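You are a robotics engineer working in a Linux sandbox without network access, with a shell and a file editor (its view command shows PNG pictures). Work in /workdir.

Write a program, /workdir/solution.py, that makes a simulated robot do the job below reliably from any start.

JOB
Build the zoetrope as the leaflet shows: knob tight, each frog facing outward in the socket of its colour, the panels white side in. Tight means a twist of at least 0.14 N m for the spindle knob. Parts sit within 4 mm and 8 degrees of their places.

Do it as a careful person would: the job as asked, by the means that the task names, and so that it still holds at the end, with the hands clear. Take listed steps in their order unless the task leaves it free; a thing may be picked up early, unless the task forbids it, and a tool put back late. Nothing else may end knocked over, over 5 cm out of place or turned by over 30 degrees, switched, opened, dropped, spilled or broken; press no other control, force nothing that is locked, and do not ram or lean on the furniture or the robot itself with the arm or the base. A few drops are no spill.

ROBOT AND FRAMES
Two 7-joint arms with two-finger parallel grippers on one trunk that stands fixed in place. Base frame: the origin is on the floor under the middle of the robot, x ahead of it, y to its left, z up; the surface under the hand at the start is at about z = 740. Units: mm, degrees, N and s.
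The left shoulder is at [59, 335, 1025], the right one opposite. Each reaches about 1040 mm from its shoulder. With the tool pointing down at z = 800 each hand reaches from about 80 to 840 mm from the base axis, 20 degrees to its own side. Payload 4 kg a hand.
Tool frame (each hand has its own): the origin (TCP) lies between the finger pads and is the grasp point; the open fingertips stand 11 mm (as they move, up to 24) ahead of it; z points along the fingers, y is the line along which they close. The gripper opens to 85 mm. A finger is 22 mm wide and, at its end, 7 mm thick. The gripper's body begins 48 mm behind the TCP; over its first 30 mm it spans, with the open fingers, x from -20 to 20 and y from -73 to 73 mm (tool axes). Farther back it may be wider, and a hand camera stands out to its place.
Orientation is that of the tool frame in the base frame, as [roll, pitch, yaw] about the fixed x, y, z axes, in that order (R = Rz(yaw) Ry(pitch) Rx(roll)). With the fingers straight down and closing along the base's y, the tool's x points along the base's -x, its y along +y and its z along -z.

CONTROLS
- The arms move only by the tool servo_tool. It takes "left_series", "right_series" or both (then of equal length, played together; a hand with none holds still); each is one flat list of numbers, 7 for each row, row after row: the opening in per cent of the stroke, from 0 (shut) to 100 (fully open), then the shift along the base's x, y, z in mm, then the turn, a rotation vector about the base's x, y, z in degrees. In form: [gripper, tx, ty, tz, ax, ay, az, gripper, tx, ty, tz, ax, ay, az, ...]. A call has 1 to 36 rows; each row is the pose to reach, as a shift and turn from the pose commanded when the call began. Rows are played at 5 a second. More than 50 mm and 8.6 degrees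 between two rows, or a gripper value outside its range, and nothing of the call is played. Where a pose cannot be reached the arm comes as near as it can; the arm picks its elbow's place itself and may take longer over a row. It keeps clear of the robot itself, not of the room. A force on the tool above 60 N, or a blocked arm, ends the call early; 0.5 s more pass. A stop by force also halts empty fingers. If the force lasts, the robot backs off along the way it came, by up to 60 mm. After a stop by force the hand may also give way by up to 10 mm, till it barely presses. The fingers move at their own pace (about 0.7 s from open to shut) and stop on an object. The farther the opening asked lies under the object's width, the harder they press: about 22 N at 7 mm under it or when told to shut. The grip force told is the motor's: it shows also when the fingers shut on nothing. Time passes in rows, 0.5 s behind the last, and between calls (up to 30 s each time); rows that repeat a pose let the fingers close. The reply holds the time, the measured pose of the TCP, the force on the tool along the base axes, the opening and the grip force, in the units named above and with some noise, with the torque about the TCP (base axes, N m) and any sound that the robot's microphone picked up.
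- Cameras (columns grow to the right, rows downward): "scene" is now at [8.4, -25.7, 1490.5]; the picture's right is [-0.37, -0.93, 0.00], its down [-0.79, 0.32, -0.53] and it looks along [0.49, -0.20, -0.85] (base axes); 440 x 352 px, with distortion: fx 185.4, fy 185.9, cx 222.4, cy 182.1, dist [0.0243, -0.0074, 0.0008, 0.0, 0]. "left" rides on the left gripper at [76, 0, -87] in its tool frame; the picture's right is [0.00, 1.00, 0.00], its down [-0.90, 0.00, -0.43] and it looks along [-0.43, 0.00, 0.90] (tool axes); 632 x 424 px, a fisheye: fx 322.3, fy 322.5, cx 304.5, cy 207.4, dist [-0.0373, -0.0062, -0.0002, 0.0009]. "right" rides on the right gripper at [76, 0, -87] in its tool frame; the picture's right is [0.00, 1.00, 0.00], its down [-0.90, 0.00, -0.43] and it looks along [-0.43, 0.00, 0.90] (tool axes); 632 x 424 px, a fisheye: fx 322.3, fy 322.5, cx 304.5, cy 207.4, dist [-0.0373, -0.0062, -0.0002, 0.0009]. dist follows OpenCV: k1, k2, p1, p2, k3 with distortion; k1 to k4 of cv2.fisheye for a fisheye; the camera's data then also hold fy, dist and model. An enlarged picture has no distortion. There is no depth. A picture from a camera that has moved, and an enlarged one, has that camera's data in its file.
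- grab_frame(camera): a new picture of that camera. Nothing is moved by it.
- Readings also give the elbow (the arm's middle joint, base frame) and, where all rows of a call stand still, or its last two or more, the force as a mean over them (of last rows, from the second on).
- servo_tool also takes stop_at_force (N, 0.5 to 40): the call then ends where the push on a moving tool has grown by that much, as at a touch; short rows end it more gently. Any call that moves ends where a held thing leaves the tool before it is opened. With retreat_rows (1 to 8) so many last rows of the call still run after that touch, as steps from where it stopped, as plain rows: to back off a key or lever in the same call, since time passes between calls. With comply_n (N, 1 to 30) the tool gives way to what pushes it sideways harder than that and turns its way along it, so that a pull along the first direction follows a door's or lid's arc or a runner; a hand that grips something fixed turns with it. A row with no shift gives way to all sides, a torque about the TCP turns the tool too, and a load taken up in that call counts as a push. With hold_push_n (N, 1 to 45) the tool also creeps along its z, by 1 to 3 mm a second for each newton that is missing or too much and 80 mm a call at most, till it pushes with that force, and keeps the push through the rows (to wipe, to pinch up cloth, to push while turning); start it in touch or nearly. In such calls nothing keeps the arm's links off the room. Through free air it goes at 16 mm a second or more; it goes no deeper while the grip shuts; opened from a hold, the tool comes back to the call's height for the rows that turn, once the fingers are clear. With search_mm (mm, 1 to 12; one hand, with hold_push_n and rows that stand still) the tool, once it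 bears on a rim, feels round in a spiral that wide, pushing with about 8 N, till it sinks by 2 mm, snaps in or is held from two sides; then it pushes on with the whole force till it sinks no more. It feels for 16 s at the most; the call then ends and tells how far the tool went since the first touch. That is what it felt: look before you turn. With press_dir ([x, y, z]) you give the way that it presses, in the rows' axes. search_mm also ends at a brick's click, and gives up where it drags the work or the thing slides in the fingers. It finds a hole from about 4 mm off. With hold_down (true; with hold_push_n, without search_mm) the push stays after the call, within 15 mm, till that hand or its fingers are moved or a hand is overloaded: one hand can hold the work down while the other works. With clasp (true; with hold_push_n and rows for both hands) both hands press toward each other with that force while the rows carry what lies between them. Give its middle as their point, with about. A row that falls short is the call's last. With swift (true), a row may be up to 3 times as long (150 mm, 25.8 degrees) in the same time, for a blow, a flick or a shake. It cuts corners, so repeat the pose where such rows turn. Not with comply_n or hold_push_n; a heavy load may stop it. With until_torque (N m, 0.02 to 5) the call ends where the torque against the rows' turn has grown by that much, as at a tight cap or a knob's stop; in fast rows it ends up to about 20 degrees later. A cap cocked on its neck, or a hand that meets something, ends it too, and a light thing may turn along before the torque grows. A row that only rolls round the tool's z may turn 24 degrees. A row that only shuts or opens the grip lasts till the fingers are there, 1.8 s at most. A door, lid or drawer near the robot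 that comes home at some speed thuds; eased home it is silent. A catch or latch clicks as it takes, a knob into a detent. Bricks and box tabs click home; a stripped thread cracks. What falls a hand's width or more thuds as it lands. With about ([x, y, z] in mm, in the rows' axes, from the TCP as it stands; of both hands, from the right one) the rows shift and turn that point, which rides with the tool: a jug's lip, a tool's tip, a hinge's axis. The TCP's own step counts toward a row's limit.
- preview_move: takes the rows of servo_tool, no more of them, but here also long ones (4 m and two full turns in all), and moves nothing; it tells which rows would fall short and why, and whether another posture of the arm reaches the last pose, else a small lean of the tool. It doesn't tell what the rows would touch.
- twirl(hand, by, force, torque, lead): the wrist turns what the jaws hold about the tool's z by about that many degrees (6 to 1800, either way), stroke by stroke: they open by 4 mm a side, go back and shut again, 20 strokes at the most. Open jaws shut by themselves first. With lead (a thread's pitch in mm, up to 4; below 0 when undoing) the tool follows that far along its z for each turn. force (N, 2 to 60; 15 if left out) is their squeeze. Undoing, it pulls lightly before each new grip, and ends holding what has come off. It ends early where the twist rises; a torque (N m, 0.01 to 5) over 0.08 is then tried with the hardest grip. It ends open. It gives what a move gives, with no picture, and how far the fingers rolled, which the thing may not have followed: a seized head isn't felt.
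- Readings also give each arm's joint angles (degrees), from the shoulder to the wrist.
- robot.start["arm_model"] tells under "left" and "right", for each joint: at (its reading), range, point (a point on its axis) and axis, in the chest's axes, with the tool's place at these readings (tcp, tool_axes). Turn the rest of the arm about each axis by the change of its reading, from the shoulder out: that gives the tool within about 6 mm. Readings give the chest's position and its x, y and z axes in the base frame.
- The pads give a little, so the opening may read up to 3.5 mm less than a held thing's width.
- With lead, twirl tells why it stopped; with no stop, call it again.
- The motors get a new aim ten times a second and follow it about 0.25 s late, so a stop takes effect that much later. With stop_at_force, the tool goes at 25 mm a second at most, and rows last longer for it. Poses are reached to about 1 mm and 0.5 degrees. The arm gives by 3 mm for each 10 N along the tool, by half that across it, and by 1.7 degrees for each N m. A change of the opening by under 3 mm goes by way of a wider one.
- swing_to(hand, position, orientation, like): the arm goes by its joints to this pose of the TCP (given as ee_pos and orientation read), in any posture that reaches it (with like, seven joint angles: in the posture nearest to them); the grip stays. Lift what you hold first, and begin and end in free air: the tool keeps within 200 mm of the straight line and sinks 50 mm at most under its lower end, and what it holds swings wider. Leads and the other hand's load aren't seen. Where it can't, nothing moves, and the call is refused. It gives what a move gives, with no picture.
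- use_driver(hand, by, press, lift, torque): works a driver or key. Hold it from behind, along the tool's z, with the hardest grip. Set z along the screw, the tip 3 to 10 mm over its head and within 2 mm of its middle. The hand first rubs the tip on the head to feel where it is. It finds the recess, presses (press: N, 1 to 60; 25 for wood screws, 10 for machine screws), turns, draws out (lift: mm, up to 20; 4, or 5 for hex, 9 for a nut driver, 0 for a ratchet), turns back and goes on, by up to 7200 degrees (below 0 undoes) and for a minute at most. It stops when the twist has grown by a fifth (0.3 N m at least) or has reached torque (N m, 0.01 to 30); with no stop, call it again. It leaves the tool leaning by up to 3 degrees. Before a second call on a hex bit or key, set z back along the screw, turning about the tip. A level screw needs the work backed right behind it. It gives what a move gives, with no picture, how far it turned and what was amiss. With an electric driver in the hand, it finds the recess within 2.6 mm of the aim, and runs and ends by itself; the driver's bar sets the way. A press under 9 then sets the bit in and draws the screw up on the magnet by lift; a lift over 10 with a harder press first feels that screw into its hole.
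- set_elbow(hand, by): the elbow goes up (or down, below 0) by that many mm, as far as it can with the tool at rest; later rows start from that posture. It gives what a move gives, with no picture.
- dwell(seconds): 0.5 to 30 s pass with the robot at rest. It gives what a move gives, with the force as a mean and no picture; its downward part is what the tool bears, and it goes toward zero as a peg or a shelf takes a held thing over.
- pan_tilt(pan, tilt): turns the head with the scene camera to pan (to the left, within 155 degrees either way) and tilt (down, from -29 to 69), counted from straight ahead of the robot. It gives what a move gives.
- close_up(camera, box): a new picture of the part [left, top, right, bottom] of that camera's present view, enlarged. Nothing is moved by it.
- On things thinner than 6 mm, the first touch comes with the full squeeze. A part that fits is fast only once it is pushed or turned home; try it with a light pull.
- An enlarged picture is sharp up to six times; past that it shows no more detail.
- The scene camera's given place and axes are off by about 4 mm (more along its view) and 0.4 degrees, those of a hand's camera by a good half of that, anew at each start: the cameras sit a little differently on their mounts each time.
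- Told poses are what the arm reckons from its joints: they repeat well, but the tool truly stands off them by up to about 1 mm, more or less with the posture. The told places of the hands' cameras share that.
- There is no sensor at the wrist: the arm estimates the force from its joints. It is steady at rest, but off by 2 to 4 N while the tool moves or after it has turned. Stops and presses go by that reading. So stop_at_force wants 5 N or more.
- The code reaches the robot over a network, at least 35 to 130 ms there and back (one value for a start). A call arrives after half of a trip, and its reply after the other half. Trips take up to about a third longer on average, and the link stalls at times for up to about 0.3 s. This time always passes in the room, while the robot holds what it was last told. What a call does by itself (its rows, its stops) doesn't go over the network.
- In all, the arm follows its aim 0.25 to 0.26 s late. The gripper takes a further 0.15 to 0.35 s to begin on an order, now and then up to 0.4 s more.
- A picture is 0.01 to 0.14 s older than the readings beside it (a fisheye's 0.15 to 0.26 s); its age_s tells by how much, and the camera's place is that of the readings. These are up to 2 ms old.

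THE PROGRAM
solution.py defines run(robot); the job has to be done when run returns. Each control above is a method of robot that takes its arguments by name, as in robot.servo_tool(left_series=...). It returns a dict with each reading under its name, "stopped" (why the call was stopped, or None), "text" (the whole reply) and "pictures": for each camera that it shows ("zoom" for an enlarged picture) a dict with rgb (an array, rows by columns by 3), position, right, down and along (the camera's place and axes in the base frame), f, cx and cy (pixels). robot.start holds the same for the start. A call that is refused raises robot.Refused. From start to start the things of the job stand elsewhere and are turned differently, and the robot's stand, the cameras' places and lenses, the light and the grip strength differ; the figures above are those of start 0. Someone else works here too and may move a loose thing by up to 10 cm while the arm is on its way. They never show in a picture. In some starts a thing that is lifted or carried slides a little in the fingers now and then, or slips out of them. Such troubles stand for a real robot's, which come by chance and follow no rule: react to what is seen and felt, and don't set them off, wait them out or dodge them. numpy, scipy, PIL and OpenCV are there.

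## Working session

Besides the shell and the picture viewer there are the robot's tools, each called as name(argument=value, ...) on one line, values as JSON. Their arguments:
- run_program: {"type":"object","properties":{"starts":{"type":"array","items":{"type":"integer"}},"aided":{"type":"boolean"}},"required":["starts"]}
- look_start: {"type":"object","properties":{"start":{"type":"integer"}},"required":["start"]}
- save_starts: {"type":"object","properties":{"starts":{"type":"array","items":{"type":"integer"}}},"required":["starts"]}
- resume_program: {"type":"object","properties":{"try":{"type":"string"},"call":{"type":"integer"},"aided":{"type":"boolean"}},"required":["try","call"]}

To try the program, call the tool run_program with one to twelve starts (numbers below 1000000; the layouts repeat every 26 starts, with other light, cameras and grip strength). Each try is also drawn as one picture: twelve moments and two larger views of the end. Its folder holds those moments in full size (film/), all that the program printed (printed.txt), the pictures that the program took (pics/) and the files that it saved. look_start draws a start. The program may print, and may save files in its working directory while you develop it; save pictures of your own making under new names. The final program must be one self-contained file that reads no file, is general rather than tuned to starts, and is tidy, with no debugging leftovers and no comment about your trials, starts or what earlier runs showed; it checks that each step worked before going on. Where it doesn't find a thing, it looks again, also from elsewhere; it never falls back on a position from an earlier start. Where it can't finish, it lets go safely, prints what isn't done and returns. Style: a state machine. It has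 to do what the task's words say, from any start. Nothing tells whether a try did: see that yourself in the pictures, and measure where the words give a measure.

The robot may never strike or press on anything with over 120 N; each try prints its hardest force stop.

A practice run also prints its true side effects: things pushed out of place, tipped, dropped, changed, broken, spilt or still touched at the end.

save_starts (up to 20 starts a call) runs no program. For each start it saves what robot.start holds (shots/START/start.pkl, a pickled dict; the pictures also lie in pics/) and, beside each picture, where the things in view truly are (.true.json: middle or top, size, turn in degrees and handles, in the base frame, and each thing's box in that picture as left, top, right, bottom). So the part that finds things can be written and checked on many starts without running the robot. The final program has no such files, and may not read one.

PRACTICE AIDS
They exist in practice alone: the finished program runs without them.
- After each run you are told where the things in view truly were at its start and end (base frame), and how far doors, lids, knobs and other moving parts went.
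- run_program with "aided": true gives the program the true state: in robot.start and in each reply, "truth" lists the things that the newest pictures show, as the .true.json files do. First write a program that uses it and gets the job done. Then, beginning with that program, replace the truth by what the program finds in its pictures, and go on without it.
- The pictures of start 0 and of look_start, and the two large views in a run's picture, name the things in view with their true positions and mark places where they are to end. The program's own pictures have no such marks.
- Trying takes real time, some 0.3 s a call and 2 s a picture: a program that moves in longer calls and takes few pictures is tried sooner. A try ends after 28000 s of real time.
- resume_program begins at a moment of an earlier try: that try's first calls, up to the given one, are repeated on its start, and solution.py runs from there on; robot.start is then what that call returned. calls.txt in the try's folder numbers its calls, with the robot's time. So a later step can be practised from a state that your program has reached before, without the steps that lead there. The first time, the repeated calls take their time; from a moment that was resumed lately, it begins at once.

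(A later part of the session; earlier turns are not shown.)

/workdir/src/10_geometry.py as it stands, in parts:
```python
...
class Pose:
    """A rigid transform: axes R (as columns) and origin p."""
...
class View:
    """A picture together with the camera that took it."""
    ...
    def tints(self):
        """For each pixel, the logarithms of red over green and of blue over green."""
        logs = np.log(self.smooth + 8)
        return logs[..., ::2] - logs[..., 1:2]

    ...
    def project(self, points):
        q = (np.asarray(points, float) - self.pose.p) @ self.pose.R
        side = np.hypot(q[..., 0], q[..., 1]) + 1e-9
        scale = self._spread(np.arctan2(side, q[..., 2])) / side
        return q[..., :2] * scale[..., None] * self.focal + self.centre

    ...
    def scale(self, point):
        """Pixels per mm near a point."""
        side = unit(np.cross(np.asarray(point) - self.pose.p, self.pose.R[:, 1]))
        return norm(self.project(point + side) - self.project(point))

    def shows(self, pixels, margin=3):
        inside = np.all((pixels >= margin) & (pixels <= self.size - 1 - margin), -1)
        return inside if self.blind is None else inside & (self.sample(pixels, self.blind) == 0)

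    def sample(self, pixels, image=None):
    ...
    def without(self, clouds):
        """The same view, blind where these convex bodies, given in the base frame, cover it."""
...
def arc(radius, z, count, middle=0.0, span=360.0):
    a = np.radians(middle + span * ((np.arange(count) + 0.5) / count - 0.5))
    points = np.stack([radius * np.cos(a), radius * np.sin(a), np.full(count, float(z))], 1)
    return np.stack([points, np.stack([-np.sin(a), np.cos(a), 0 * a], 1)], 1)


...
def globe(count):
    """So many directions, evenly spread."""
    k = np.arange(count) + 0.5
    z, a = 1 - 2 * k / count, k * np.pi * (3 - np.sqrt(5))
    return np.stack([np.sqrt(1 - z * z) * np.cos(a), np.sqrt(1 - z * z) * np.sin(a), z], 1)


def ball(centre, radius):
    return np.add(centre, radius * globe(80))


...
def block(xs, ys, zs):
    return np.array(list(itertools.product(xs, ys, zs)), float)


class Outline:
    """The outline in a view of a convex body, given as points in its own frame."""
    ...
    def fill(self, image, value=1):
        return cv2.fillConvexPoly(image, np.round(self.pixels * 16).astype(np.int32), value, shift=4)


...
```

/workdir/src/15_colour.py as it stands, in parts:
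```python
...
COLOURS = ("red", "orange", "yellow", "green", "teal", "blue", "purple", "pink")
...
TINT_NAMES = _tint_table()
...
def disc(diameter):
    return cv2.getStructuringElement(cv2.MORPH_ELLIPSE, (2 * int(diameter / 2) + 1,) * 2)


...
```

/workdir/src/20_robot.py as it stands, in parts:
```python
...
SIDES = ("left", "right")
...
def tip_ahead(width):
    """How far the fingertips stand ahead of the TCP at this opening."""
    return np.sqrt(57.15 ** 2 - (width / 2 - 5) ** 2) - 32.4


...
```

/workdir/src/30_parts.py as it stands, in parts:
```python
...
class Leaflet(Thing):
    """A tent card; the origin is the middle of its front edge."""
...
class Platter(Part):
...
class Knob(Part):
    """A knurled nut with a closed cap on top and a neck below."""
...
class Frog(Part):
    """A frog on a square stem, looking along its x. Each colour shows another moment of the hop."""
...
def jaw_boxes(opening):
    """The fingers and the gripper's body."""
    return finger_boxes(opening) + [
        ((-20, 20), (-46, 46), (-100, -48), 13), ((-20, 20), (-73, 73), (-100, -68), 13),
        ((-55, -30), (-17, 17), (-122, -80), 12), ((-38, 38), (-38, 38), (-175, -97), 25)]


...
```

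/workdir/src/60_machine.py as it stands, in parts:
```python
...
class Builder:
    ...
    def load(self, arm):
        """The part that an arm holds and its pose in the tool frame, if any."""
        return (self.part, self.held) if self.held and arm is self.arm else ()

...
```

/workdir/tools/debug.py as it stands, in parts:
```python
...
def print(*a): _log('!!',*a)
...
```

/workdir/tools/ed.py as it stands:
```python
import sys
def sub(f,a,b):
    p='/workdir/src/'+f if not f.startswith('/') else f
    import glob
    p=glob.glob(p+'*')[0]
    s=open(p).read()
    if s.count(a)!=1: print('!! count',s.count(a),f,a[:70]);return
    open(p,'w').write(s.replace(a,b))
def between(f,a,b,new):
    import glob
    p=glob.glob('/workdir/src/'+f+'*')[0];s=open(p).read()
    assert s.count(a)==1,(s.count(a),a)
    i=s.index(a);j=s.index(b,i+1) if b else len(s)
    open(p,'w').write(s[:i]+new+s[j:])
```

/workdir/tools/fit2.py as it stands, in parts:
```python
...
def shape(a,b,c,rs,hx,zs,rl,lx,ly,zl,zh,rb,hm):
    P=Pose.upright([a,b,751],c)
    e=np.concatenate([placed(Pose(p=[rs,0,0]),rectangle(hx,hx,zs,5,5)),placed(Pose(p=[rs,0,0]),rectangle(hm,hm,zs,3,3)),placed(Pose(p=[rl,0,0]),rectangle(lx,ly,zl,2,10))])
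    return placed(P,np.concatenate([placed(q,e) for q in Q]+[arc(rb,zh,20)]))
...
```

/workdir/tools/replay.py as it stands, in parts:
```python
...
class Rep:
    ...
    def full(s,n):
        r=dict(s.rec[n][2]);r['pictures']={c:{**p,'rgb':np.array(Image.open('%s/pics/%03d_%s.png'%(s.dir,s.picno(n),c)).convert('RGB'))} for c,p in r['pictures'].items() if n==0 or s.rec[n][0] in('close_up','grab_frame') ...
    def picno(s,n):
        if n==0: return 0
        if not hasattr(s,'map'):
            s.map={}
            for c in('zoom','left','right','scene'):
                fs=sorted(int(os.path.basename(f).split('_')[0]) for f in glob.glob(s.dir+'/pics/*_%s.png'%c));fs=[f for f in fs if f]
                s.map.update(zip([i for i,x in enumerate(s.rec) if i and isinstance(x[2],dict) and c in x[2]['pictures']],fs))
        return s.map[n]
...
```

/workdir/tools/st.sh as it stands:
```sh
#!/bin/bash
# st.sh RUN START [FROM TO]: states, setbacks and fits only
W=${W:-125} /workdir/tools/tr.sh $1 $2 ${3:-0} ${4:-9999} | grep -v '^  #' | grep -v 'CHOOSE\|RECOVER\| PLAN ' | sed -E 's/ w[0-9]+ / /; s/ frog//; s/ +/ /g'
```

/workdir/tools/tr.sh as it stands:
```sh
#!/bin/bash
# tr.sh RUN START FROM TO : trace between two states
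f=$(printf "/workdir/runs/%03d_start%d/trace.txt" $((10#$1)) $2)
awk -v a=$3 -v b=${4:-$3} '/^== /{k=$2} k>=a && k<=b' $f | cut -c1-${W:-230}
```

```bash
cd /workdir/tools && for s in 20 4 5 24; do echo "#### $s"; ./st.sh 20 $s | grep -B3 '^!!' | cut -c1-125 | head -42; done
```

```text
#### 20
== 41 PICK purple right t692.9 [249.8 177.2 751.0] y-19.3 t0.0 m0.97 c0.5 st6 spin0.0
 refit m0.96 d[-0.2 0.9 0. ] r[-0. -0.2 -0.1] tip [-0.4 0.9 0. ]
== 42 CARRY purple right t707.0 [249.1 176.5 751.0] y-19.2 t0.2 m0.97 
!! carry: the right arm stopped in row 1 (right hand): the held thing left the tool; the commanded pose is now the measured o
== 44 SEARCH purple right t709.5 None m0.00 
== 46 LOCATE red right t714.7 [208.5 316.9 740.0] y-104.3 t0.0 m0.92 
== 48 PICK red right t727.0 [210.4 312.0 740.0] y-104.2 t0.0 m0.93 c12.8 st0 spin0.0
!! pick: the right arm finds no way
== 51 LOCATE red right t733.9 [210.4 312.0 740.0] y-104.2 t0.0 m0.93 
== 53 PICK red right t742.2 [210.1 312.1 740.0] y-104.2 t0.0 m0.92 c12.8 st0 spin0.0
!! pick: the right arm finds no way
== 56 LOCATE red right t749.1 [210.1 312.1 740.0] y-104.2 t0.0 m0.92 
== 58 PICK red right t757.2 [210.4 311.9 740.0] y-104.2 t0.0 m0.95 c12.8 st0 spin0.0
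!! pick: the right arm finds no way
== 61 LOCATE red right t767.1 [210.4 311.9 740.0] y-104.2 t0.0 m0.95 
== 63 PICK red right t775.6 [210.3 311.9 740.0] y-104.1 t0.0 m0.94 c12.8 st0 spin0.0
!! pick: the right arm finds no way
== 66 LOCATE red right t782.5 [210.3 311.9 740.0] y-104.1 t0.0 m0.94 
== 68 PICK red right t790.7 [209.9 311.9 740.0] y-104.1 t0.0 m0.95 c12.8 st0 spin0.0
!! pick: the right arm finds no way
== 71 LOCATE red right t797.6 [209.9 311.9 740.0] y-104.1 t0.0 m0.95 
== 73 PICK red right t805.9 [210.3 312.0 740.0] y-104.1 t0.0 m0.95 c12.8 st0 spin0.0
!! pick: the right arm finds no way
--
 refit m0.98 d[-0.5 0. 0.2] r[ 0.3 -0.2 0.1] tip [-0.7 -0.3 0.2]
== 97 LOCATE red right t952.2 [210.6 311.7 740.0] y-103.4 t0.0 m0.80 
== 99 PICK red right t965.3 [210.7 312.1 740.0] y-104.0 t0.0 m0.95 c12.8 st0 spin0.0
!! pick: the right arm finds no way
== 102 LOCATE red right t971.8 [210.7 312.1 740.0] y-104.0 t0.0 m0.95 
== 104 PICK red right t979.5 [210.9 312.0 740.0] y-104.2 t0.0 m0.94 c12.8 st0 spin0.0
!! pick: the right arm finds no way
--
 ~~~~~~~^~~~~~~~~~~~
TypeError: can't multiply sequence by non-int of type 'numpy.bool'

!! Not done: red, purple frog, panel 1, panel 2, panel 3, panel 4, panel 5, panel 6, panel 7, panel 8.
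#### 4
== 10 PICK platter right t118.5 [593.0 -386.0 751.0] y-2.9 t0.0 m0.92 c0.5 stNone spin0.0
 refit m0.88 d[-0.8 0.8 -1. ] r[-0.2 -0.1 0. ] tip [-0.9 0.8 -1. ]
== 11 CARRY platter right t148.2 [594.0 -386.6 752.0] y-2.9 t0.3 m0.92 
!! carry: the right arm stopped in row 14 (right hand): the held thing left the tool; the commanded pose is now the measured 
--
 refit m0.15 d[-0. -0.2 0.1] r[-0.2 -0.5 -0. ] tip [-0.5 0. 0. ]
== 69 INSERT blue left t866.7 [526.8 -72.4 803.2] y-137.5 t0.1 m0.88 c0.0 st5 spin0.0
 refit m0.23 d[-0.2 -0.2 4.2] r[-0.2 11.7 -0. ] tip [11.4 -0. 3.3]
!! insert: the blue ended 15 mm above its seat
--
== 73 RELEASE blue left t896.0 [530.0 -71.9 776.6] y-138.1 t0.3 m0.88 
 platter [576.3 -27.8 771.7] y-3.1 t0.0 d [-0. 0.2 -0.2] -0.3
 refit m0.00 d[ 0. -0. 0.] r[0. 0. 0.] tip [0. 0. 0.]
!! release: the blue is not seen in its seat
== 76 LOCATE blue left t905.4 [530.0 -71.9 776.6] y-138.1 t0.3 m0.88 
 platter [576.4 -27.7 771.7] y-3.1 t0.0 d [0.1 0.1 0. ] -0.0
 refit m0.00 d[0. 0. 0.] r[0. 0. 0.] tip [0. 0. 0.]
!! locate: the blue is not where it was
--
 ~~~~~~~^~~~~~~~~~~~
TypeError: can't multiply sequence by non-int of type 'numpy.bool'

!! Not done: blue, pink frog, panel 1, panel 2, panel 3, panel 4, panel 5, panel 6, panel 7, panel 8.
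#### 5
 ~~~~~~~^~~~~~~~~~~~
TypeError: can't multiply sequence by non-int of type 'numpy.bool'

!! Not done: red, green frog, teal frog, blue frog, panel 1, panel 2, panel 3, panel 4, panel 5, panel 6, panel 7, panel
#### 24
 ~~~~~~~^~~~~~~~~~~~
TypeError: can't multiply sequence by non-int of type 'numpy.bool'

!! Not done: orange, yellow frog, green frog, teal frog, blue frog, purple frog, panel 1, panel 2, panel 3, panel 4, pan
```

```bash
cd /workdir/tools && W=260 ./tr.sh 20 20 48 | head -4; ./st.sh 20 4 11 22; W=190 ./tr.sh 20 4 67 73; python3 replay.py 20 4 67 68 69 >/dev/null
```

```text
== 48 PICK red frog right t727.0 w1102 [210.4 312.0 740.0] y-104.2 t0.0 m0.93 c12.8 st0 spin0.0
  #377 preview right hand would fall short: row 2, 3, 4, 5, 6, 7, 8, 9, 10, 11, 12, 13, 14, 15, 16, 17, 18, 19 (row 2: the arm would meet the other arm; short by 5.0 mm and 5.0 degrees; no clear posture reaches the 
  #378 preview right hand would fall short: row 2, 3, 4, 5, 6, 7, 8, 9, 10, 11, 12, 13, 14, 15, 16, 17, 18, 19 (row 2: the arm would meet the other arm; short by 5.0 mm and 5.0 degrees; no clear posture reaches the 
  #379 preview right hand would fall short: row 2, 3, 4, 5, 6, 7, 8, 9, 10, 11, 12, 13, 14, 15, 16, 17, 18, 19 (row 2: the arm would meet the other arm; short by 6.0 mm and 7.0 degrees; no clear posture reaches the 
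== 11 CARRY platter right t148.2 [594.0 -386.6 752.0] y-2.9 t0.3 m0.92 
!! carry: the right arm stopped in row 14 (right hand): the held thing left the tool; the commanded pose is now the measured 
== 13 SEARCH platter right t154.6 None m0.00 
== 15 LOCATE platter right t208.9 [590.3 -305.3 751.0] y-1.5 t0.0 m0.60 
 find_fixture m0.42 [576.8 -26.5 740.0] y0.0 t0.0
== 17 PICK platter right t226.2 [591.0 -310.1 751.6] y-2.0 t0.3 m0.83 c0.5 stNone spin0.0
 refit m0.89 d[-0.9 0.7 -0.4] r[-0.4 0.1 0. ] tip [-0.9 0.8 -0.4]
== 18 CARRY platter right t246.6 [592.1 -310.6 752.1] y-2.1 t0.2 m0.83 
 refit m0.93 d[-0. 0.9 -0.6] r[ 0.1 -0.2 0.1] tip [-0.1 0.9 -0.6]
 refit m0.94 d[-0.1 -0.4 0.2] r[ 0. 0. -0.1] tip [-0.1 -0.4 0.2]
== 19 INSERT platter right t252.7 [576.1 -27.0 838.1] y-1.8 t0.3 m0.83 c0.0 stNone spin0.0
 refit m0.93 d[0.1 0.3 0.2] r[-0. -0.1 0. ] tip [0.1 0.3 0.2]
== 20 RELEASE platter right t261.6 [576.8 -27.0 773.4] y-2.0 t0.1 m0.83 
 refit m0.91 d[1.6 0.7 0.8] r[-0.1 0.3 0.1] tip [1.7 0.8 0.8]
== 22 LOCATE knob left t266.0 [371.6 -194.0 740.9] y0.1 t5.3 m0.48 
== 67 PICK blue frog left t838.3 w1329 [386.8 333.2 740.0] y-10.8 t0.0 m0.88 c5.4 st5 spin0.0
  #392 t842.6 servo l [387.7,332.8,861.1] [179.9,0.4,-10.7] F[-0.1,-0.2,-0.6] T-0.03 w36.3 q[0,19,0,123,0,37,11]  
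  #393 t844.4 servo l [387.9,332.8,861.6] [179.9,0.1,-10.7] F[0.0,0.4,-1.1] T-0.06 w43.3 q[0,19,0,123,0,37,11]  
  #394 pic left
    refit m0.78 d[-0.7  0.4  0. ] r[0. 0. 0.] tip [-0.6  0.4  0. ]
  #395 t846.6 servo l [387.3,333.0,846.3] [179.9,0.1,-10.7] F[-0.8,0.0,-1.8] T-0.05 w43.3 q[0,21,0,124,0,33,11]  
  #396 t848.8 servo l [386.7,332.8,816.1] [179.9,0.2,-11.2] F[0.1,-0.1,1.4] T0.11 w43.3 q[0,25,0,126,0,27,12] {'stop_at_force': 8} 
  #397 t850.0 servo l [387.0,331.9,811.7] [-179.6,-0.4,-10.8] F[0.0,0.8,-0.6] T-0.02 w43.3 q[0,26,0,127,0,25,11] {'stop_at_force': 8} 
  #398 t852.0 servo l [386.9,332.1,811.7] [-179.6,-0.4,-10.7] F[-0.3,0.4,-0.5] T-0.02 w27.9 q[0,26,0,127,0,25,11]  
  #399 t853.6 servo l [387.6,332.1,832.2] [-179.6,-0.5,-10.7] F[1.6,-0.6,-0.1] T0.02 w27.9 q[0,23,0,126,0,30,11] {'stop_at_force': 20} 
== 68 CARRY blue frog left t853.6 w1346 [386.1 332.9 740.0] y-10.8 t0.0 m0.88 
  #401 t859.8 servo l [526.2,-73.3,920.9] [179.7,-0.1,-136.9] F[1.0,-0.3,1.5] T-0.21 w26.9 q[28,51,-29,55,23,78,83]  
  #402 pic left
    platter [575.8 -27.6 772.0] y-2.1 t0.0 d [ 0.3 -0.   0.2] 0.1
  #403 pic left
    refit m0.68 d[-0.2  0.6 -3.2] r[-0.6 -7.   0.3] tip [-7.1  1.2 -3.8]
  #404 t863.7 servo l [527.5,-72.6,871.7] [-179.5,-7.4,-137.2] F[-0.1,-2.3,1.6] T-0.23 w26.9 q[23,55,-32,59,19,71,87]  
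  #405 pic left
    platter [575.9 -27.5 772.0] y-2.1 t0.0 d [0.1 0.1 0. ] -0.0
  #406 pic left
    refit m0.15 d[-0.  -0.2  0.1] r[-0.2 -0.5 -0. ] tip [-0.5  0.   0. ]
  #407 t866.7 servo l [528.4,-71.8,863.4] [-179.0,-7.5,-136.7] F[1.4,-1.0,-0.1] T-0.2 w26.9 q[23,55,-32,60,19,69,86]  
== 69 INSERT blue frog left t866.7 w1375 [526.8 -72.4 803.2] y-137.5 t0.1 m0.88 c0.0 st5 spin0.0
  #408 t867.7 servo l [528.6,-73.4,862.9] [-179.6,-7.3,-136.7] F[-0.1,1.4,4.8] T0.04 w26.9 q[23,55,-32,59,19,70,86] {'stop_at_force': 7} 
  #409 t868.9 servo l [529.4,-72.0,861.8] [-179.1,-7.2,-137.2] F[0.1,0.8,7.9] T0.01 w26.9 q[23,55,-32,60,20,69,86] {'stop_at_force': 7} 
  #410 t871.4 servo l [531.1,-71.5,861.8] [-178.9,-6.8,-137.1] F[0.4,1.2,1.6] T-0.04 w26.9 q[23,55,-32,60,20,69,86] {'stop_at_force': 7} {'stopped': 'stopped in row 9 (left hand): the force 
  #411 t873.8 servo l [530.8,-71.4,861.7] [-178.8,-6.8,-137.0] F[0.9,-0.1,2.1] T-0.07 w26.9 q[23,55,-32,60,20,69,86] {'stop_at_force': 7} {'stopped': 'stopped in row 9 (left hand): the force
  #412 pic left
    refit m0.23 d[-0.2 -0.2  4.2] r[-0.2 11.7 -0. ] tip [11.4 -0.   3.3]
!! insert: the blue frog ended 15 mm above its seat
== 70 RECOVER blue frog left t873.8 w1389 [531.2 -71.3 793.2] y-137.2 t0.8 m0.88 
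  #413 t877.9 servo l [530.6,-71.6,917.9] [-179.2,-7.2,-137.0] F[-0.1,-0.9,-1.7] T-0.11 w26.9 q[23,52,-33,55,18,77,87]  
== 71 CARRY blue frog left t877.9 w1393 [531.2 -71.3 793.2] y-137.2 t0.8 m0.88 
  #415 t879.5 servo l [528.0,-73.1,918.9] [-179.2,-7.2,-137.0] F[-1.3,-0.1,-0.7] T-0.12 w26.9 q[24,52,-33,55,18,77,87]  
  #416 pic left
    platter [576.1 -27.9 771.7] y-2.9 t0.0 d [ 0.2 -0.3 -0.3] -0.8
  #417 pic left
    refit m0.49 d[-0.  -0.1 -3.6] r[ 0.3 -3.2  0.3] tip [-3.2 -0.5 -3.7]
  #418 t883.5 servo l [527.4,-71.8,870.3] [-179.3,-7.1,-137.5] F[-0.7,-0.3,-0.8] T0.12 w26.9 q[23,54,-32,59,19,71,87]  
  #419 pic left
    platter [576.3 -28.0 772.0] y-2.9 t0.0 d [ 0.2 -0.1  0.2] 0.0
  #420 pic left
    refit m0.32 d[-0.2 -0.5  4. ] r[-0.2 11.3 -0.1] tip [11.  -0.4  3.1]
  #421 t886.3 servo l [528.2,-72.2,863.3] [-179.8,-7.4,-137.4] F[-0.1,-1.4,-0.4] T-0.04 w26.9 q[23,55,-32,59,19,71,87]  
== 72 INSERT blue frog left t886.3 w1407 [527.2 -71.5 801.8] y-137.8 t0.3 m0.88 c0.0 st5 spin0.0
  #422 t888.1 servo l [527.8,-72.9,862.1] [-179.4,-7.8,-137.5] F[0.4,0.0,1.9] T-0.06 w26.9 q[23,55,-32,59,19,70,87] {'stop_at_force': 7} 
  #423 t889.1 servo l [527.7,-73.1,861.1] [-179.1,-7.1,-138.0] F[0.3,0.9,5.5] T0.1 w26.9 q[23,55,-32,60,20,69,87] {'stop_at_force': 7} 
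  #424 t891.6 servo l [529.9,-71.1,858.0] [-179.1,-6.7,-138.0] F[-0.2,0.1,-0.6] T-0.01 w26.9 q[23,55,-32,60,20,69,87] {'stop_at_force': 7} {'stopped': 'stopped in row 10 (left hand): the for
  #425 t896.0 servo l [530.2,-72.2,845.1] [-179.3,-7.1,-137.8] F[0.0,1.7,2.5] T-0.13 w26.9 q[23,56,-31,60,20,68,87] {'stop_at_force': 7} {'stopped': 'stopped in row 19 (left hand): the force
  #426 pic left
    refit m0.05 d[ 0.   0.2 15.5] r[ 0.1 -0.3  0.1] tip [-0.3  0.1 15.5]
== 73 RELEASE blue frog left t896.0 w1421 [530.0 -71.9 776.6] y-138.1 t0.3 m0.88 
  #427 t900.6 servo l [528.7,-73.3,845.2] [-179.3,-7.2,-137.4] F[-0.4,1.7,0.8] T-0.14 w35.7 q[23,56,-31,60,20,68,86]  
  #428 t902.4 servo l [533.2,-67.9,894.9] [-179.3,-7.2,-137.4] F[-0.6,-1.5,0.9] T-0.02 w35.7 q[23,53,-32,56,19,74,88]  
  #429 pic left
    platter [576.3 -27.8 771.7] y-3.1 t0.0 d [-0.   0.2 -0.2] -0.3
  #430 pic left
    refit m0.00 d[ 0. -0.  0.] r[0. 0. 0.] tip [0. 0. 0.]
!! release: the blue frog is not seen in its seat
```

View /workdir/pics/a.png

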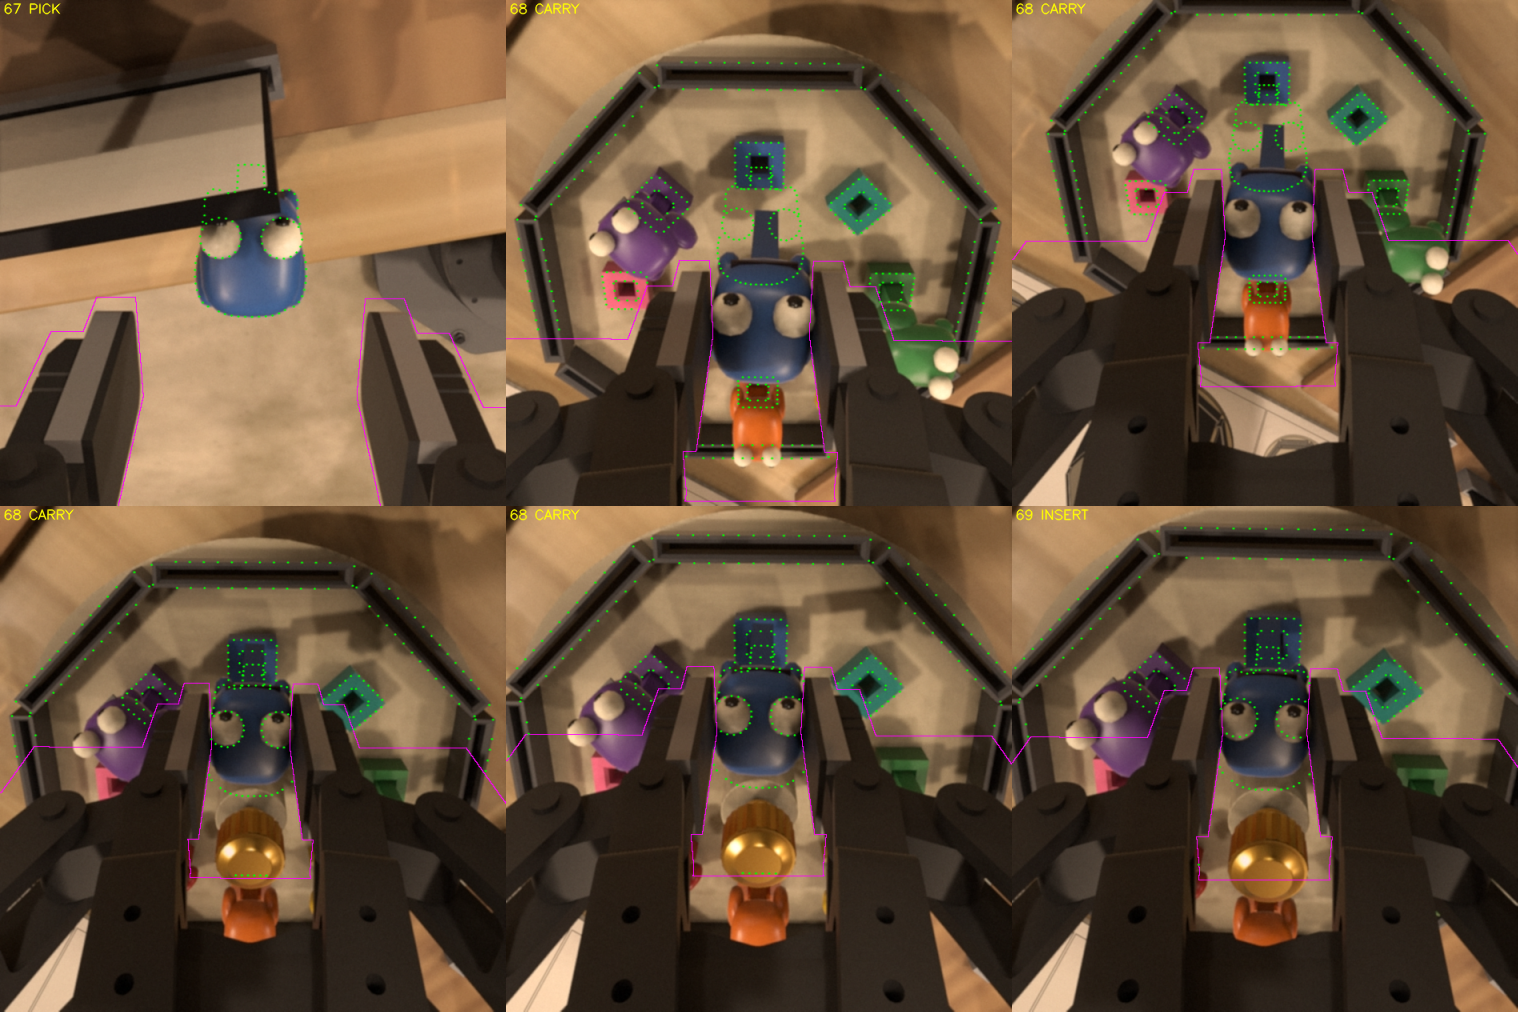

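```bash
cd /workdir/tools && cat > collect.py <<'E'
"""collect.py : gathers all hand-camera close-ups of frogs, knobs and panels from the recorded runs -> /tmp/views.pkl (without pixels)"""
from replay import *
import re
data=[]
for d in sorted(glob.glob('/workdir/runs/0*/rec.pkl')):
    run,start=map(int,re.findall(r'(\d+)_start(\d+)',d)[0])
    if run<16: continue
    R=Rep(run,start)
    frames={c:[i for i,x in enumerate(R.rec) if x[0]=='grab_frame' and x[1]['camera']==c] for c in SIDES}
    def item(i,sn,cam,key):
        last=[x[2] for x in R.rec[:i] if isinstance(x[2],dict) and cam+'_ee_pos' in x[2] and x[0] not in('close_up','grab_frame','preview_move')][-1]
        return dict(run=run,start=start,i=i,cam=cam,file='%s/pics/%03d_%s.png'%(R.dir,R.picno(i),key),pic=R.rec[i][2]['pictures'][key],err=sn['cams'][cam],
            tool=(last[cam+'_orientation'],last[cam+'_ee_pos'],last[cam+'_grip_width']),truth=R.rec[i][2].get('truth'))
    for k,(name,n,sn) in enumerate(R.snaps[:-1]):
        for i in range(n+1,R.snaps[k+1][1]+1):
            cam=R.rec[i][1].get('camera')
            if cam in SIDES:
                nx=R.snaps[k+1][2]
                data.append(dict(item(i,nx,cam,'zoom' if R.rec[i][0]=='close_up' else cam),k=k,name=name,part=sn['part'],held=sn['held'],held2=nx['held'],
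                    before=sn['part'] and sn['things'][sn['part']][0],after=sn['part'] and nx['things'][sn['part']][0],platter=nx['things']['platter'][0]))
pickle.dump(data,open('/tmp/views.pkl','wb'));print(len(data))
E
python3 collect.py; cat >> lib.py <<'E'
def allviews(): return pickle.load(open('/tmp/views.pkl','rb'))
def V(d): return View({**d['pic'],'rgb':np.array(Image.open(d['file']).convert('RGB'))},Pose(*d['err']))
def TOOL(d): return Pose(Rotation.from_euler('xyz',d['tool'][0],degrees=True).as_matrix(),d['tool'][1])
E
cat > w1.py <<'E'
from lib import *
import collections
data=allviews();G=collections.defaultdict(lambda:collections.defaultdict(list))
for j,d in enumerate(data):
    g=G[d['run'],d['start'],d['cam']]
    if d['run']==19 and d['start']!=3: continue
    def med(v,pts):
        u=v.project(pts);u=u[v.shows(u)]
        return np.r_[np.median(v.sample(u,v.tints),0),np.median(v.sample(u)[:,1])/100] if len(u) else None
    def pad(v):
        w=d['tool'][2];return med(v,TOOL(d)(block([11],np.r_[w/2+np.arange(2,5.1),-w/2-np.arange(2,5.1)],tip_ahead(w)-np.arange(10,34,2))))
    if d['name']=='PREPARE': g['pad0'].append(pad(V(d)))
    if d['name']=='INSERT' and d['part'].endswith('frog'):
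        v=V(d);f=Frog(COLOURS.index(d['part'].split()[0]));p=Pose(*d['after'])
        g[f.colour].append(med(v,p(f.middle+globe(60)*(3,6,3)+(-6,0,5))));g['eye'].append(med(v,p(np.concatenate([e.mean(0)+globe(30)*2.5 for e in f.eyes]))));g['pad'].append(pad(v))
    if d['name']=='LOCATE' and d['part']=='platter' and d['after']:
        v=V(d);g['floor'].append(med(v,Pose(*d['after'])(np.concatenate([arc(r,6,40)[:,0] for r in (40,88)]))))
for k,g in G.items():
    if g: print(*k[:2],k[2][0],*['%s%s'%(n,np.median([x for x in g[n] if x is not None],0)) for n in('pad0','pad','floor','eye','blue','teal','purple') if g[n]])
E
python3 w1.py
```

```text
1933
16 34 l pad0[ 0.03 -0.05  0.85]
16 34 r pad0[ 0.04 -0.11  1.  ] floor[ 0.04 -0.17  1.95]
16 8 l pad0[ 0.08 -0.11  0.89]
16 8 r pad0[ 0.17 -0.16  0.8 ] floor[ 0.13 -0.2   1.95]
19 3 l pad0[ 0.08 -0.14  0.92]
19 3 r pad0[ 0.12 -0.17  0.91] floor[ 0.12 -0.24  1.87]
20 0 l pad0[ 0.07 -0.1   0.78] pad[ 0.1  -0.14  0.78] eye[ 0.1  -0.21  1.19] purple[0.33 0.46 0.62]
20 0 r pad0[ 0.11 -0.14  0.68] pad[ 0.1  -0.13  0.81] floor[ 0.11 -0.22  1.66] eye[ 0.09 -0.18  1.39] blue[-0.37  0.4   0.63] teal[-0.62 -0.09  0.91]
20 1 l pad0[ 0.08 -0.11  0.8 ]
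20 1 r pad0[ 0.12 -0.18  1.11] floor[ 0.   -0.18  2.54]
20 15 l pad0[ 0.04 -0.1   1.  ] pad[ 0.06 -0.11  1.07] eye[ 0.05 -0.18  1.34]
20 15 r pad0[ 0.13 -0.16  0.94] pad[ 0.11 -0.13  0.99] floor[ 0.12 -0.22  1.91] eye[ 0.11 -0.19  1.59] blue[-0.33  0.37  0.27] teal[-0.6  -0.11  1.02] purple[0.36 0.45 0.51]
20 16 l pad0[ 0.04 -0.06  1.02]
20 16 r pad0[ 0.04 -0.11  1.04] floor[ 0.04 -0.17  2.18]
20 20 l pad0[ 0.1  -0.11  0.73] pad[ 0.1  -0.11  0.95] eye[ 0.09 -0.18  1.05] blue[-0.37  0.4   0.46] teal[-0.57 -0.1   0.7 ]
20 20 r pad0[ 0.11 -0.1   1.14] floor[ 0.1  -0.19  2.05]
20 24 l pad0[ 0.07 -0.08  0.87]
20 24 r pad0[ 0.09 -0.11  0.84] pad[ 0.08 -0.11  0.82] floor[ 0.1  -0.2   1.66] eye[ 0.08 -0.16  1.67]
20 4 l pad0[ 0.17 -0.16  1.02] pad[ 0.18 -0.18  0.93] eye[ 0.17 -0.25  1.08] blue[0.04 0.08 0.66] teal[-0.75 -0.17  1.05] purple[0.5  0.49 0.35]
20 4 r pad0[ 0.05 -0.08  1.03] floor[ 0.06 -0.18  2.14]
20 5 l pad0[ 0.12 -0.15  0.74] pad[ 0.14 -0.15  0.78] eye[ 0.14 -0.2   0.97]
20 5 r pad0[ 0.15 -0.19  0.6 ] pad[ 0.15 -0.21  0.58] floor[ 0.13 -0.24  1.41] eye[ 0.15 -0.25  0.47] purple[0.44 0.54 0.36]
```

```bash
cd /workdir/tools && cat > w2.py <<'E'
from lib import *
import collections
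from multiprocessing import Pool
data=[d for d in allviews() if d['run']==20 or (d['run'],d['start'])==(19,3)]
cast={}
for d in data:
    if d['name']=='PREPARE':
        v=V(d);w=d['tool'][2];u=v.project(TOOL(d)(block([11],np.r_[w/2+np.arange(2,5.1),-w/2-np.arange(2,5.1)],tip_ahead(w)-np.arange(10,34,2))))
        cast.setdefault((d['run'],d['start'],d['cam']),[]).append(v.sample(u))
cast={k:np.median(np.concatenate(c)/np.concatenate(c)[:,1:2],0) for k,c in cast.items()};pickle.dump(cast,open('/tmp/cast.pkl','wb'))
frogs=[Frog(k) for k in range(8)];knob=Knob()
def one(d):
    v=V(d);g=cast[d['run'],d['start'],d['cam']]
    v=View({**d['pic'],'rgb':np.minimum(v.rgb*(g.max()/g)+.5,255)},Pose(*d['err']));H={}
    def hist(m): return np.histogram2d(*v.tints[m>0].T,200,[(-2.01,1.99)]*2)[0]/max(1,(m>0).sum())
    grip=v.without([TOOL(d)(block(*(np.linspace(*s,5) for s in b[:3]))) for b in jaw_boxes(d['tool'][2])]).blind
    if d['part'] and d['after'] and d['name'] in('INSERT','RELEASE','PICK') and (d['part'].endswith('frog') or d['part']=='knob'):
        f=knob if d['part']=='knob' else frogs[COLOURS.index(d['part'].split()[0])];p=Pose(*d['after']);m=np.zeros(v.rgb.shape[:2],np.uint8)
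        for c in getattr(f,'skin',f.clouds): Outline(c,p,v).fill(m)
        for c in getattr(f,'eyes',[]): Outline(c,p,v).fill(m,0)
        m=cv2.erode(m*(1-grip),disc(4*v.scale(p.p)))
        if m.sum()>200 and not(d['start']==16 and d['k']>20): H[getattr(f,'colour','brass')]=hist(m)
    if d['name']=='LOCATE' and d['truth'] and len(d['truth'])<16:
        cl=[ball(t['centre'],max(t['size'])*.75+10) for t in d['truth'] if 'frog' in t['name'] or 'leaflet' in t['name'] or 'card' in t['name']]
        cl+=[Pose(*d['platter'])(s(Platter.SOCKET*1.5)) for s in Platter.SOCKETS]
        H['plain']=hist(1-v.without(cl).blind)
    return H
T=collections.defaultdict(list)
for H in Pool(6).imap_unordered(one,[d for d in data if d['name']!='PREPARE'],8):
    for k,h in H.items(): T[k].append(h)
T={k:np.mean(h,0) for k,h in T.items()};pickle.dump(T,open('/tmp/tints.pkl','wb'))
E
nproc; time python3 w2.py; cat > w3.py <<'E'
from lib import *
T=pickle.load(open('/tmp/tints.pkl','rb'))
C=dict(red=(255,0,0),orange=(255,140,0),yellow=(255,255,0),green=(0,255,0),teal=(0,255,255),blue=(60,60,255),purple=(170,0,255),pink=(255,100,180),brass=(150,100,0),plain=(200,200,200))
im=np.zeros((200,200,3))
for k,h in T.items(): im=np.maximum(im,np.clip(np.log10(h+1e-9)+5.2,0,3)[...,None]/3*C[k])
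im=cv2.resize(im.astype(np.uint8),None,fx=8,fy=8,interpolation=cv2.INTER_NEAREST)
L=cv2.resize(np.unique(TINT_NAMES,return_inverse=True)[1].reshape(200,200).astype(np.uint8),None,fx=8,fy=8,interpolation=cv2.INTER_NEAREST)
sh=eval(os.environ.get('SH','0,0'));L=np.roll(L,(int(sh[0]*400),int(sh[1]*400)),(0,1))
im[cv2.morphologyEx(L,cv2.MORPH_GRADIENT,np.ones((2,2),np.uint8))>0]=255
for a in np.arange(-2,2,.5):
    for b in np.arange(-2,2,.5): u=(int(804+400*b),int(804+400*a));cv2.circle(im,u,2,(255,255,255),-1);cv2.putText(im,'%g,%g'%(a,b),u,0,.4,(255,255,255))
Image.fromarray(im[250:1600,0:1250]).save('/workdir/pics/a.png')
N=np.roll(TINT_NAMES,(round(sh[0]*50),round(sh[1]*50)),(0,1))
for k,h in T.items(): print(k,{n:round(float(h[N==n].sum()/h.sum()),4) for n in C if h[N==n].sum()>2e-4})
E
SH=-.1,.13 python3 w3.py
```

```text
2
pink {'red': 0.0023, 'pink': 0.9914, 'plain': 0.0063}
purple {'purple': 0.9617, 'pink': 0.0025, 'plain': 0.0358}
brass {'red': 0.0003, 'orange': 0.0256, 'yellow': 0.0564, 'brass': 0.8346, 'plain': 0.0831}
red {'red': 0.9321, 'orange': 0.0003, 'pink': 0.0171, 'brass': 0.0009, 'plain': 0.0497}
green {'yellow': 0.001, 'green': 0.9523, 'plain': 0.0467}
yellow {'yellow': 0.9503, 'purple': 0.001, 'brass': 0.0249, 'plain': 0.0237}
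orange {'orange': 0.8513, 'brass': 0.0003, 'plain': 0.1483}
teal {'green': 0.0033, 'teal': 0.9506, 'plain': 0.0461}
blue {'blue': 0.8247, 'plain': 0.1751}
real	0m22.610s
user	0m41.930s
sys	0m0.874s
```

View /workdir/pics/a.png

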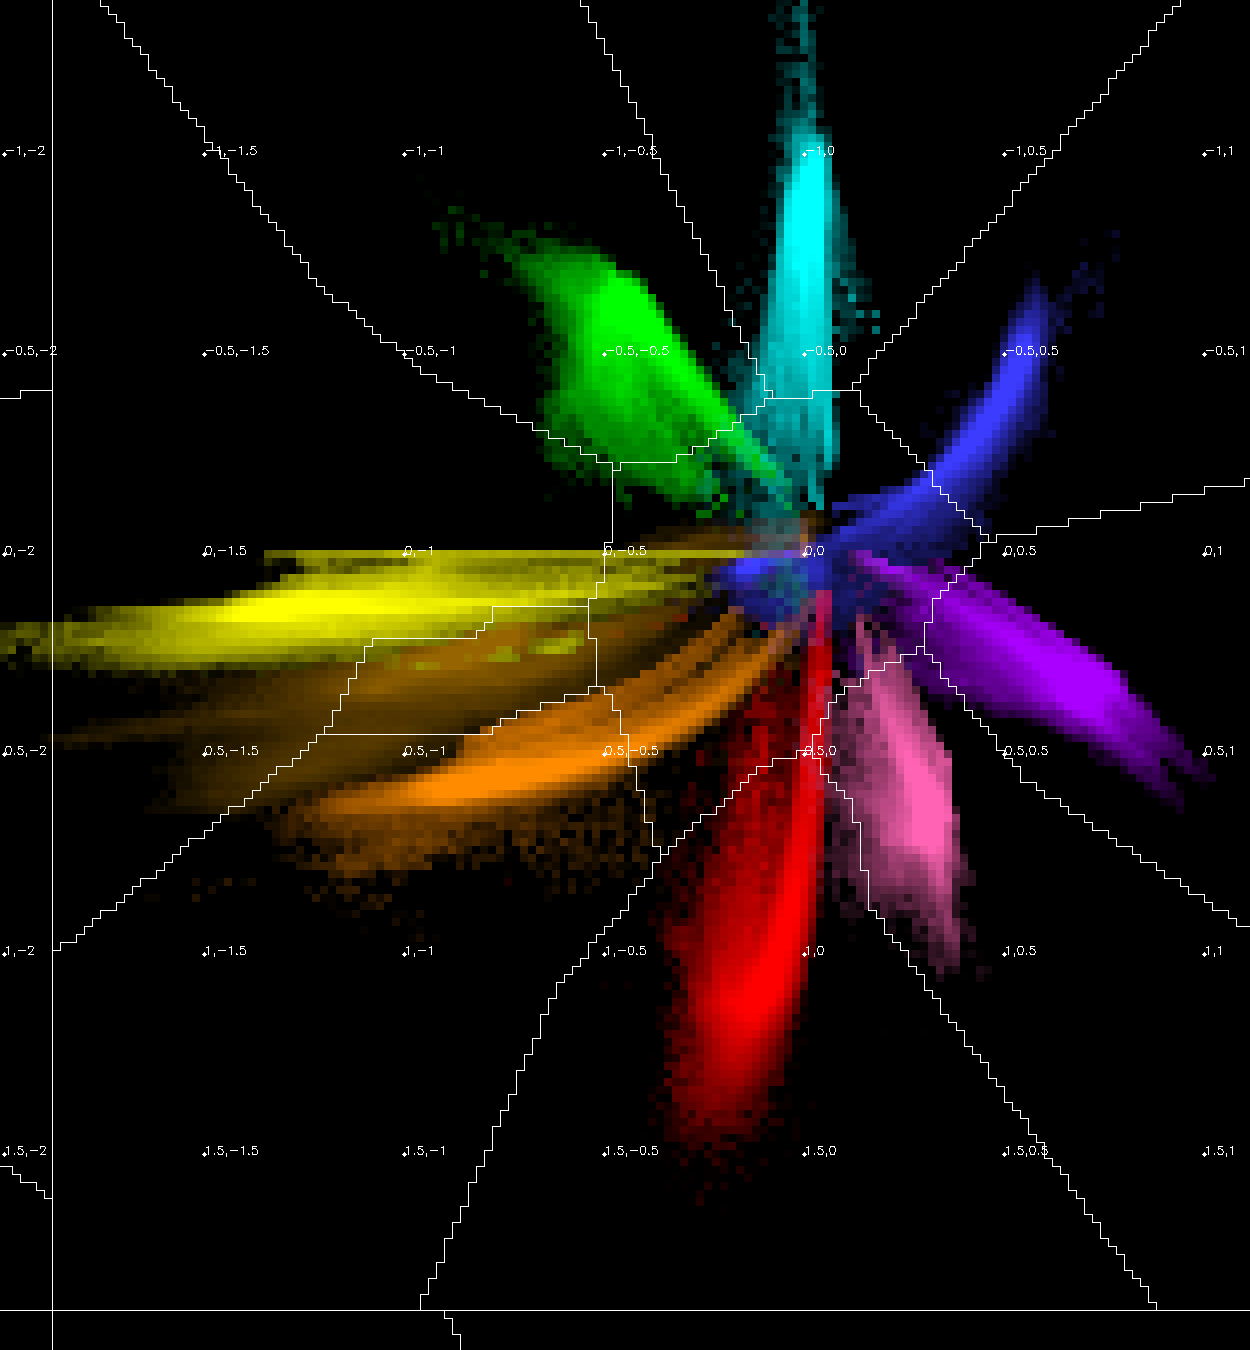

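```bash
cd /workdir/tools && cp -r ../src ../backup/src_020 && sed -i "s/ and len(d\['truth'\])<16//" w2.py && python3 w2.py && python3 - <<'E'
from ed import *
between('15','TINTS = {','def _tint_table','''TINTS = {
    "red": [(0.62, -0.02), (0.9, -0.08), (1.2, -0.2)], "orange": [(0.5, -0.55), (0.58, -0.85), (0.68, -1.3)],
    "yellow": [(0.03, -0.65), (0.1, -1.0), (0.17, -1.4)], "green": [(-0.3, -0.25), (-0.55, -0.48)],
    "teal": [(-0.33, -0.01), (-0.75, 0.0)], "blue": [(-0.15, 0.25), (-0.45, 0.52)],
    "purple": [(0.14, 0.33), (0.35, 0.65)], "pink": [(0.38, 0.2), (0.65, 0.24), (0.9, 0.3)],
    "brass": [(0.25, -0.7), (0.33, -1.0), (0.4, -1.35)],
    "plain": [(0.0, 0.0), (0.0, -0.15), (0.06, -0.35), (0.2, -0.42), (0.13, 0.0), (0.3, -0.17), (0.42, -0.3)],
}


''')
E
sed -n 1,22p ../src/15_colour.py | tail -8; python3 w3.py; python3 -c "
from PIL import Image
i=Image.open('/workdir/pics/a.png');i.crop((200,250,1150,1050)).save('/workdir/pics/a.png')"
```

```text
def _tint_table():
    names = np.array([name for name, samples in TINTS.items() for _ in samples])
    samples = np.concatenate(list(TINTS.values()))
    grid = np.stack(np.meshgrid(*[np.arange(-100, 100) / 50] * 2, indexing="ij"), -1)
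    return names[np.linalg.norm(grid[:, :, None] - samples, axis=-1).argmin(-1)]

plain {'red': 0.0009, 'orange': 0.0013, 'yellow': 0.0007, 'green': 0.0003, 'teal': 0.0004, 'blue': 0.0004, 'purple': 0.0003, 'pink': 0.002, 'brass': 0.0161, 'plain': 0.9775}
pink {'red': 0.0026, 'purple': 0.0003, 'pink': 0.9957, 'plain': 0.0015}
purple {'purple': 0.9908, 'pink': 0.004, 'plain': 0.0052}
brass {'red': 0.0003, 'orange': 0.0167, 'yellow': 0.0231, 'brass': 0.872, 'plain': 0.0879}
red {'red': 0.9542, 'orange': 0.0003, 'pink': 0.0223, 'brass': 0.0009, 'plain': 0.0224}
green {'yellow': 0.0008, 'green': 0.9854, 'teal': 0.0107, 'plain': 0.0031}
yellow {'yellow': 0.9336, 'brass': 0.0434, 'plain': 0.0229}
orange {'orange': 0.8746, 'brass': 0.0013, 'plain': 0.124}
teal {'green': 0.0027, 'teal': 0.9902, 'plain': 0.0072}
blue {'blue': 0.8924, 'purple': 0.0023, 'plain': 0.1053}
```

View /workdir/pics/a.png

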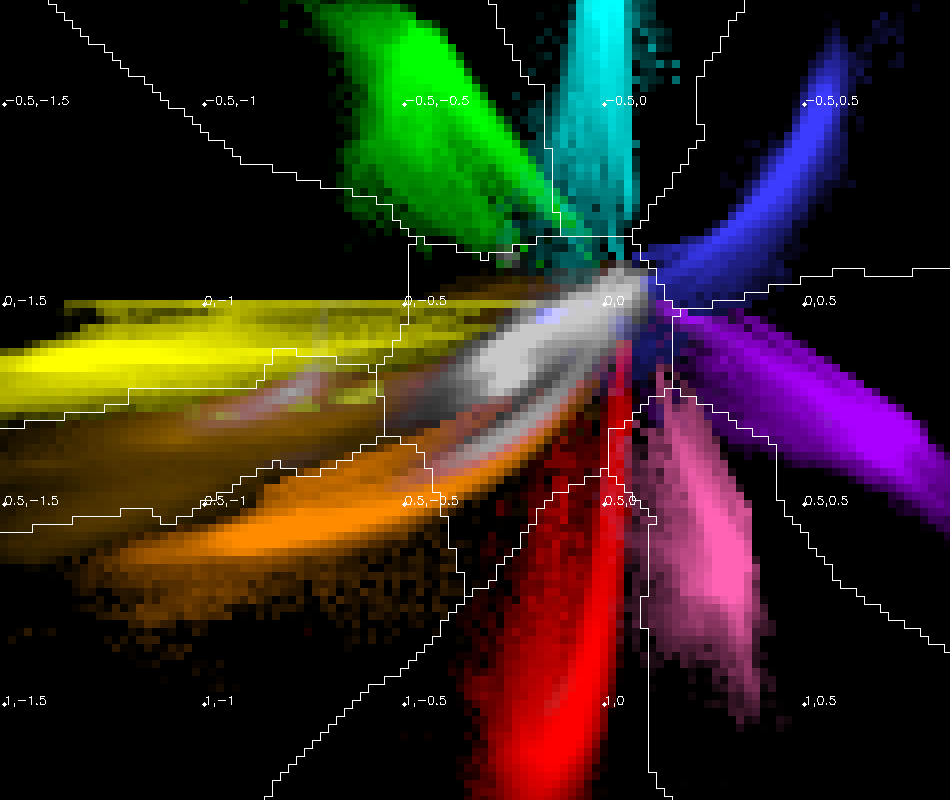

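```bash
cd /workdir/tools && cat > w4.py <<'E'
from replay import *
import re
cast=pickle.load(open('/tmp/cast.pkl','rb'))
for d in sorted(glob.glob('/workdir/runs/0*/rec.pkl')):
    run,start=map(int,re.findall(r'(\d+)_start(\d+)',d)[0])
    if run not in(16,20) and (run,start)!=(19,3): continue
    R=Rep(run,start);sn=R.snaps[2][2];P=lambda n:Pose(*sn['things'][n][0])
    i=[i for i,x in enumerate(R.rec) if x[0]=='grab_frame' and x[1]['camera']=='scene'][0];v=View(R.full(i)['pictures']['scene'],Pose(*sn['cams']['scene']))
    def t(v,pts):
        u=v.project(pts);c=v.sample(u[v.shows(u)]);n=len(c);c=c[(c.max(1)<245)&(c.min(1)>40)];return np.r_[np.median(np.log(c[:,::2]/c[:,1:2]),0),len(c)/n] if len(c) else None
    out=['leaf',t(v,P('leaflet')(Leaflet.FACE(block(np.linspace(-145,145,30),np.linspace(-200,200,40),[0])))),'floor',t(v,P('platter')(np.concatenate([arc(r,6,40)[:,0] for r in (40,88)]))),'table',t(v,P('foot')(arc(130,0,60)[:,0]))]
    k=[i for i,x in enumerate(R.rec) if x[0]=='close_up' and x[1]['camera']=='right'][0]
    if (run,start,'right') in cast:
        r=t(View(R.full(k)['pictures']['zoom']),P('leaflet')(Leaflet.FACE(block(np.linspace(-145,145,30),np.linspace(-200,200,40),[0]))))
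        if r is not None: out+=['handleaf',r[:2]-np.log(cast[run,start,'right'][::2])]
    print(run,start,*out)
E
python3 w4.py
```

```text
16 34 leaf [ 0.1 -0.1  0.9] floor [ 0.1 -0.2  1. ] table [ 0.1 -0.4  1. ]
16 8 leaf [ 0.1 -0.2  0.8] floor [ 0.1 -0.2  1. ] table [ 0.2 -0.3  1. ]
19 3 leaf [ 0.1 -0.2  0.9] floor [ 0.1 -0.3  0.9] table [ 0.2 -0.4  1. ] handleaf [ 0.  -0.1]
20 0 leaf [ 0.2 -0.2  0.8] floor [ 0.2 -0.2  1. ] table [ 0.2 -0.4  1. ]
20 1 leaf [ 0.1 -0.2  0.8] floor [ 0.1 -0.2  0.8] table [ 0.2 -0.4  0.9] handleaf [ 0. -0.]
20 15 leaf [ 0.1 -0.2  0.9] floor [ 0.1 -0.2  1. ] table [ 0.2 -0.4  1. ] handleaf [-0. -0.]
20 16 leaf [ 0.1 -0.1  0.9] floor [ 0.1 -0.2  1. ] table [ 0.2 -0.3  1. ]
20 20 leaf [ 0.2 -0.2  0.9] floor [ 0.1 -0.2  1. ] table [ 0.2 -0.4  1. ] handleaf [ 0.  -0.1]
20 24 leaf [ 0.1 -0.2  0.9] floor [ 0.1 -0.2  1. ] table [ 0.2 -0.3  1. ] handleaf [-0. -0.]
20 4 leaf [ 0.1 -0.2  1. ] floor [ 0.1 -0.2  1. ] table [ 0.2 -0.4  1. ] handleaf [ 0.1 -0.1]
20 5 leaf [ 0.1 -0.2  0.8] floor [ 0.1 -0.2  1. ] table [ 0.2 -0.4  1. ] handleaf [-0.  0.]
```

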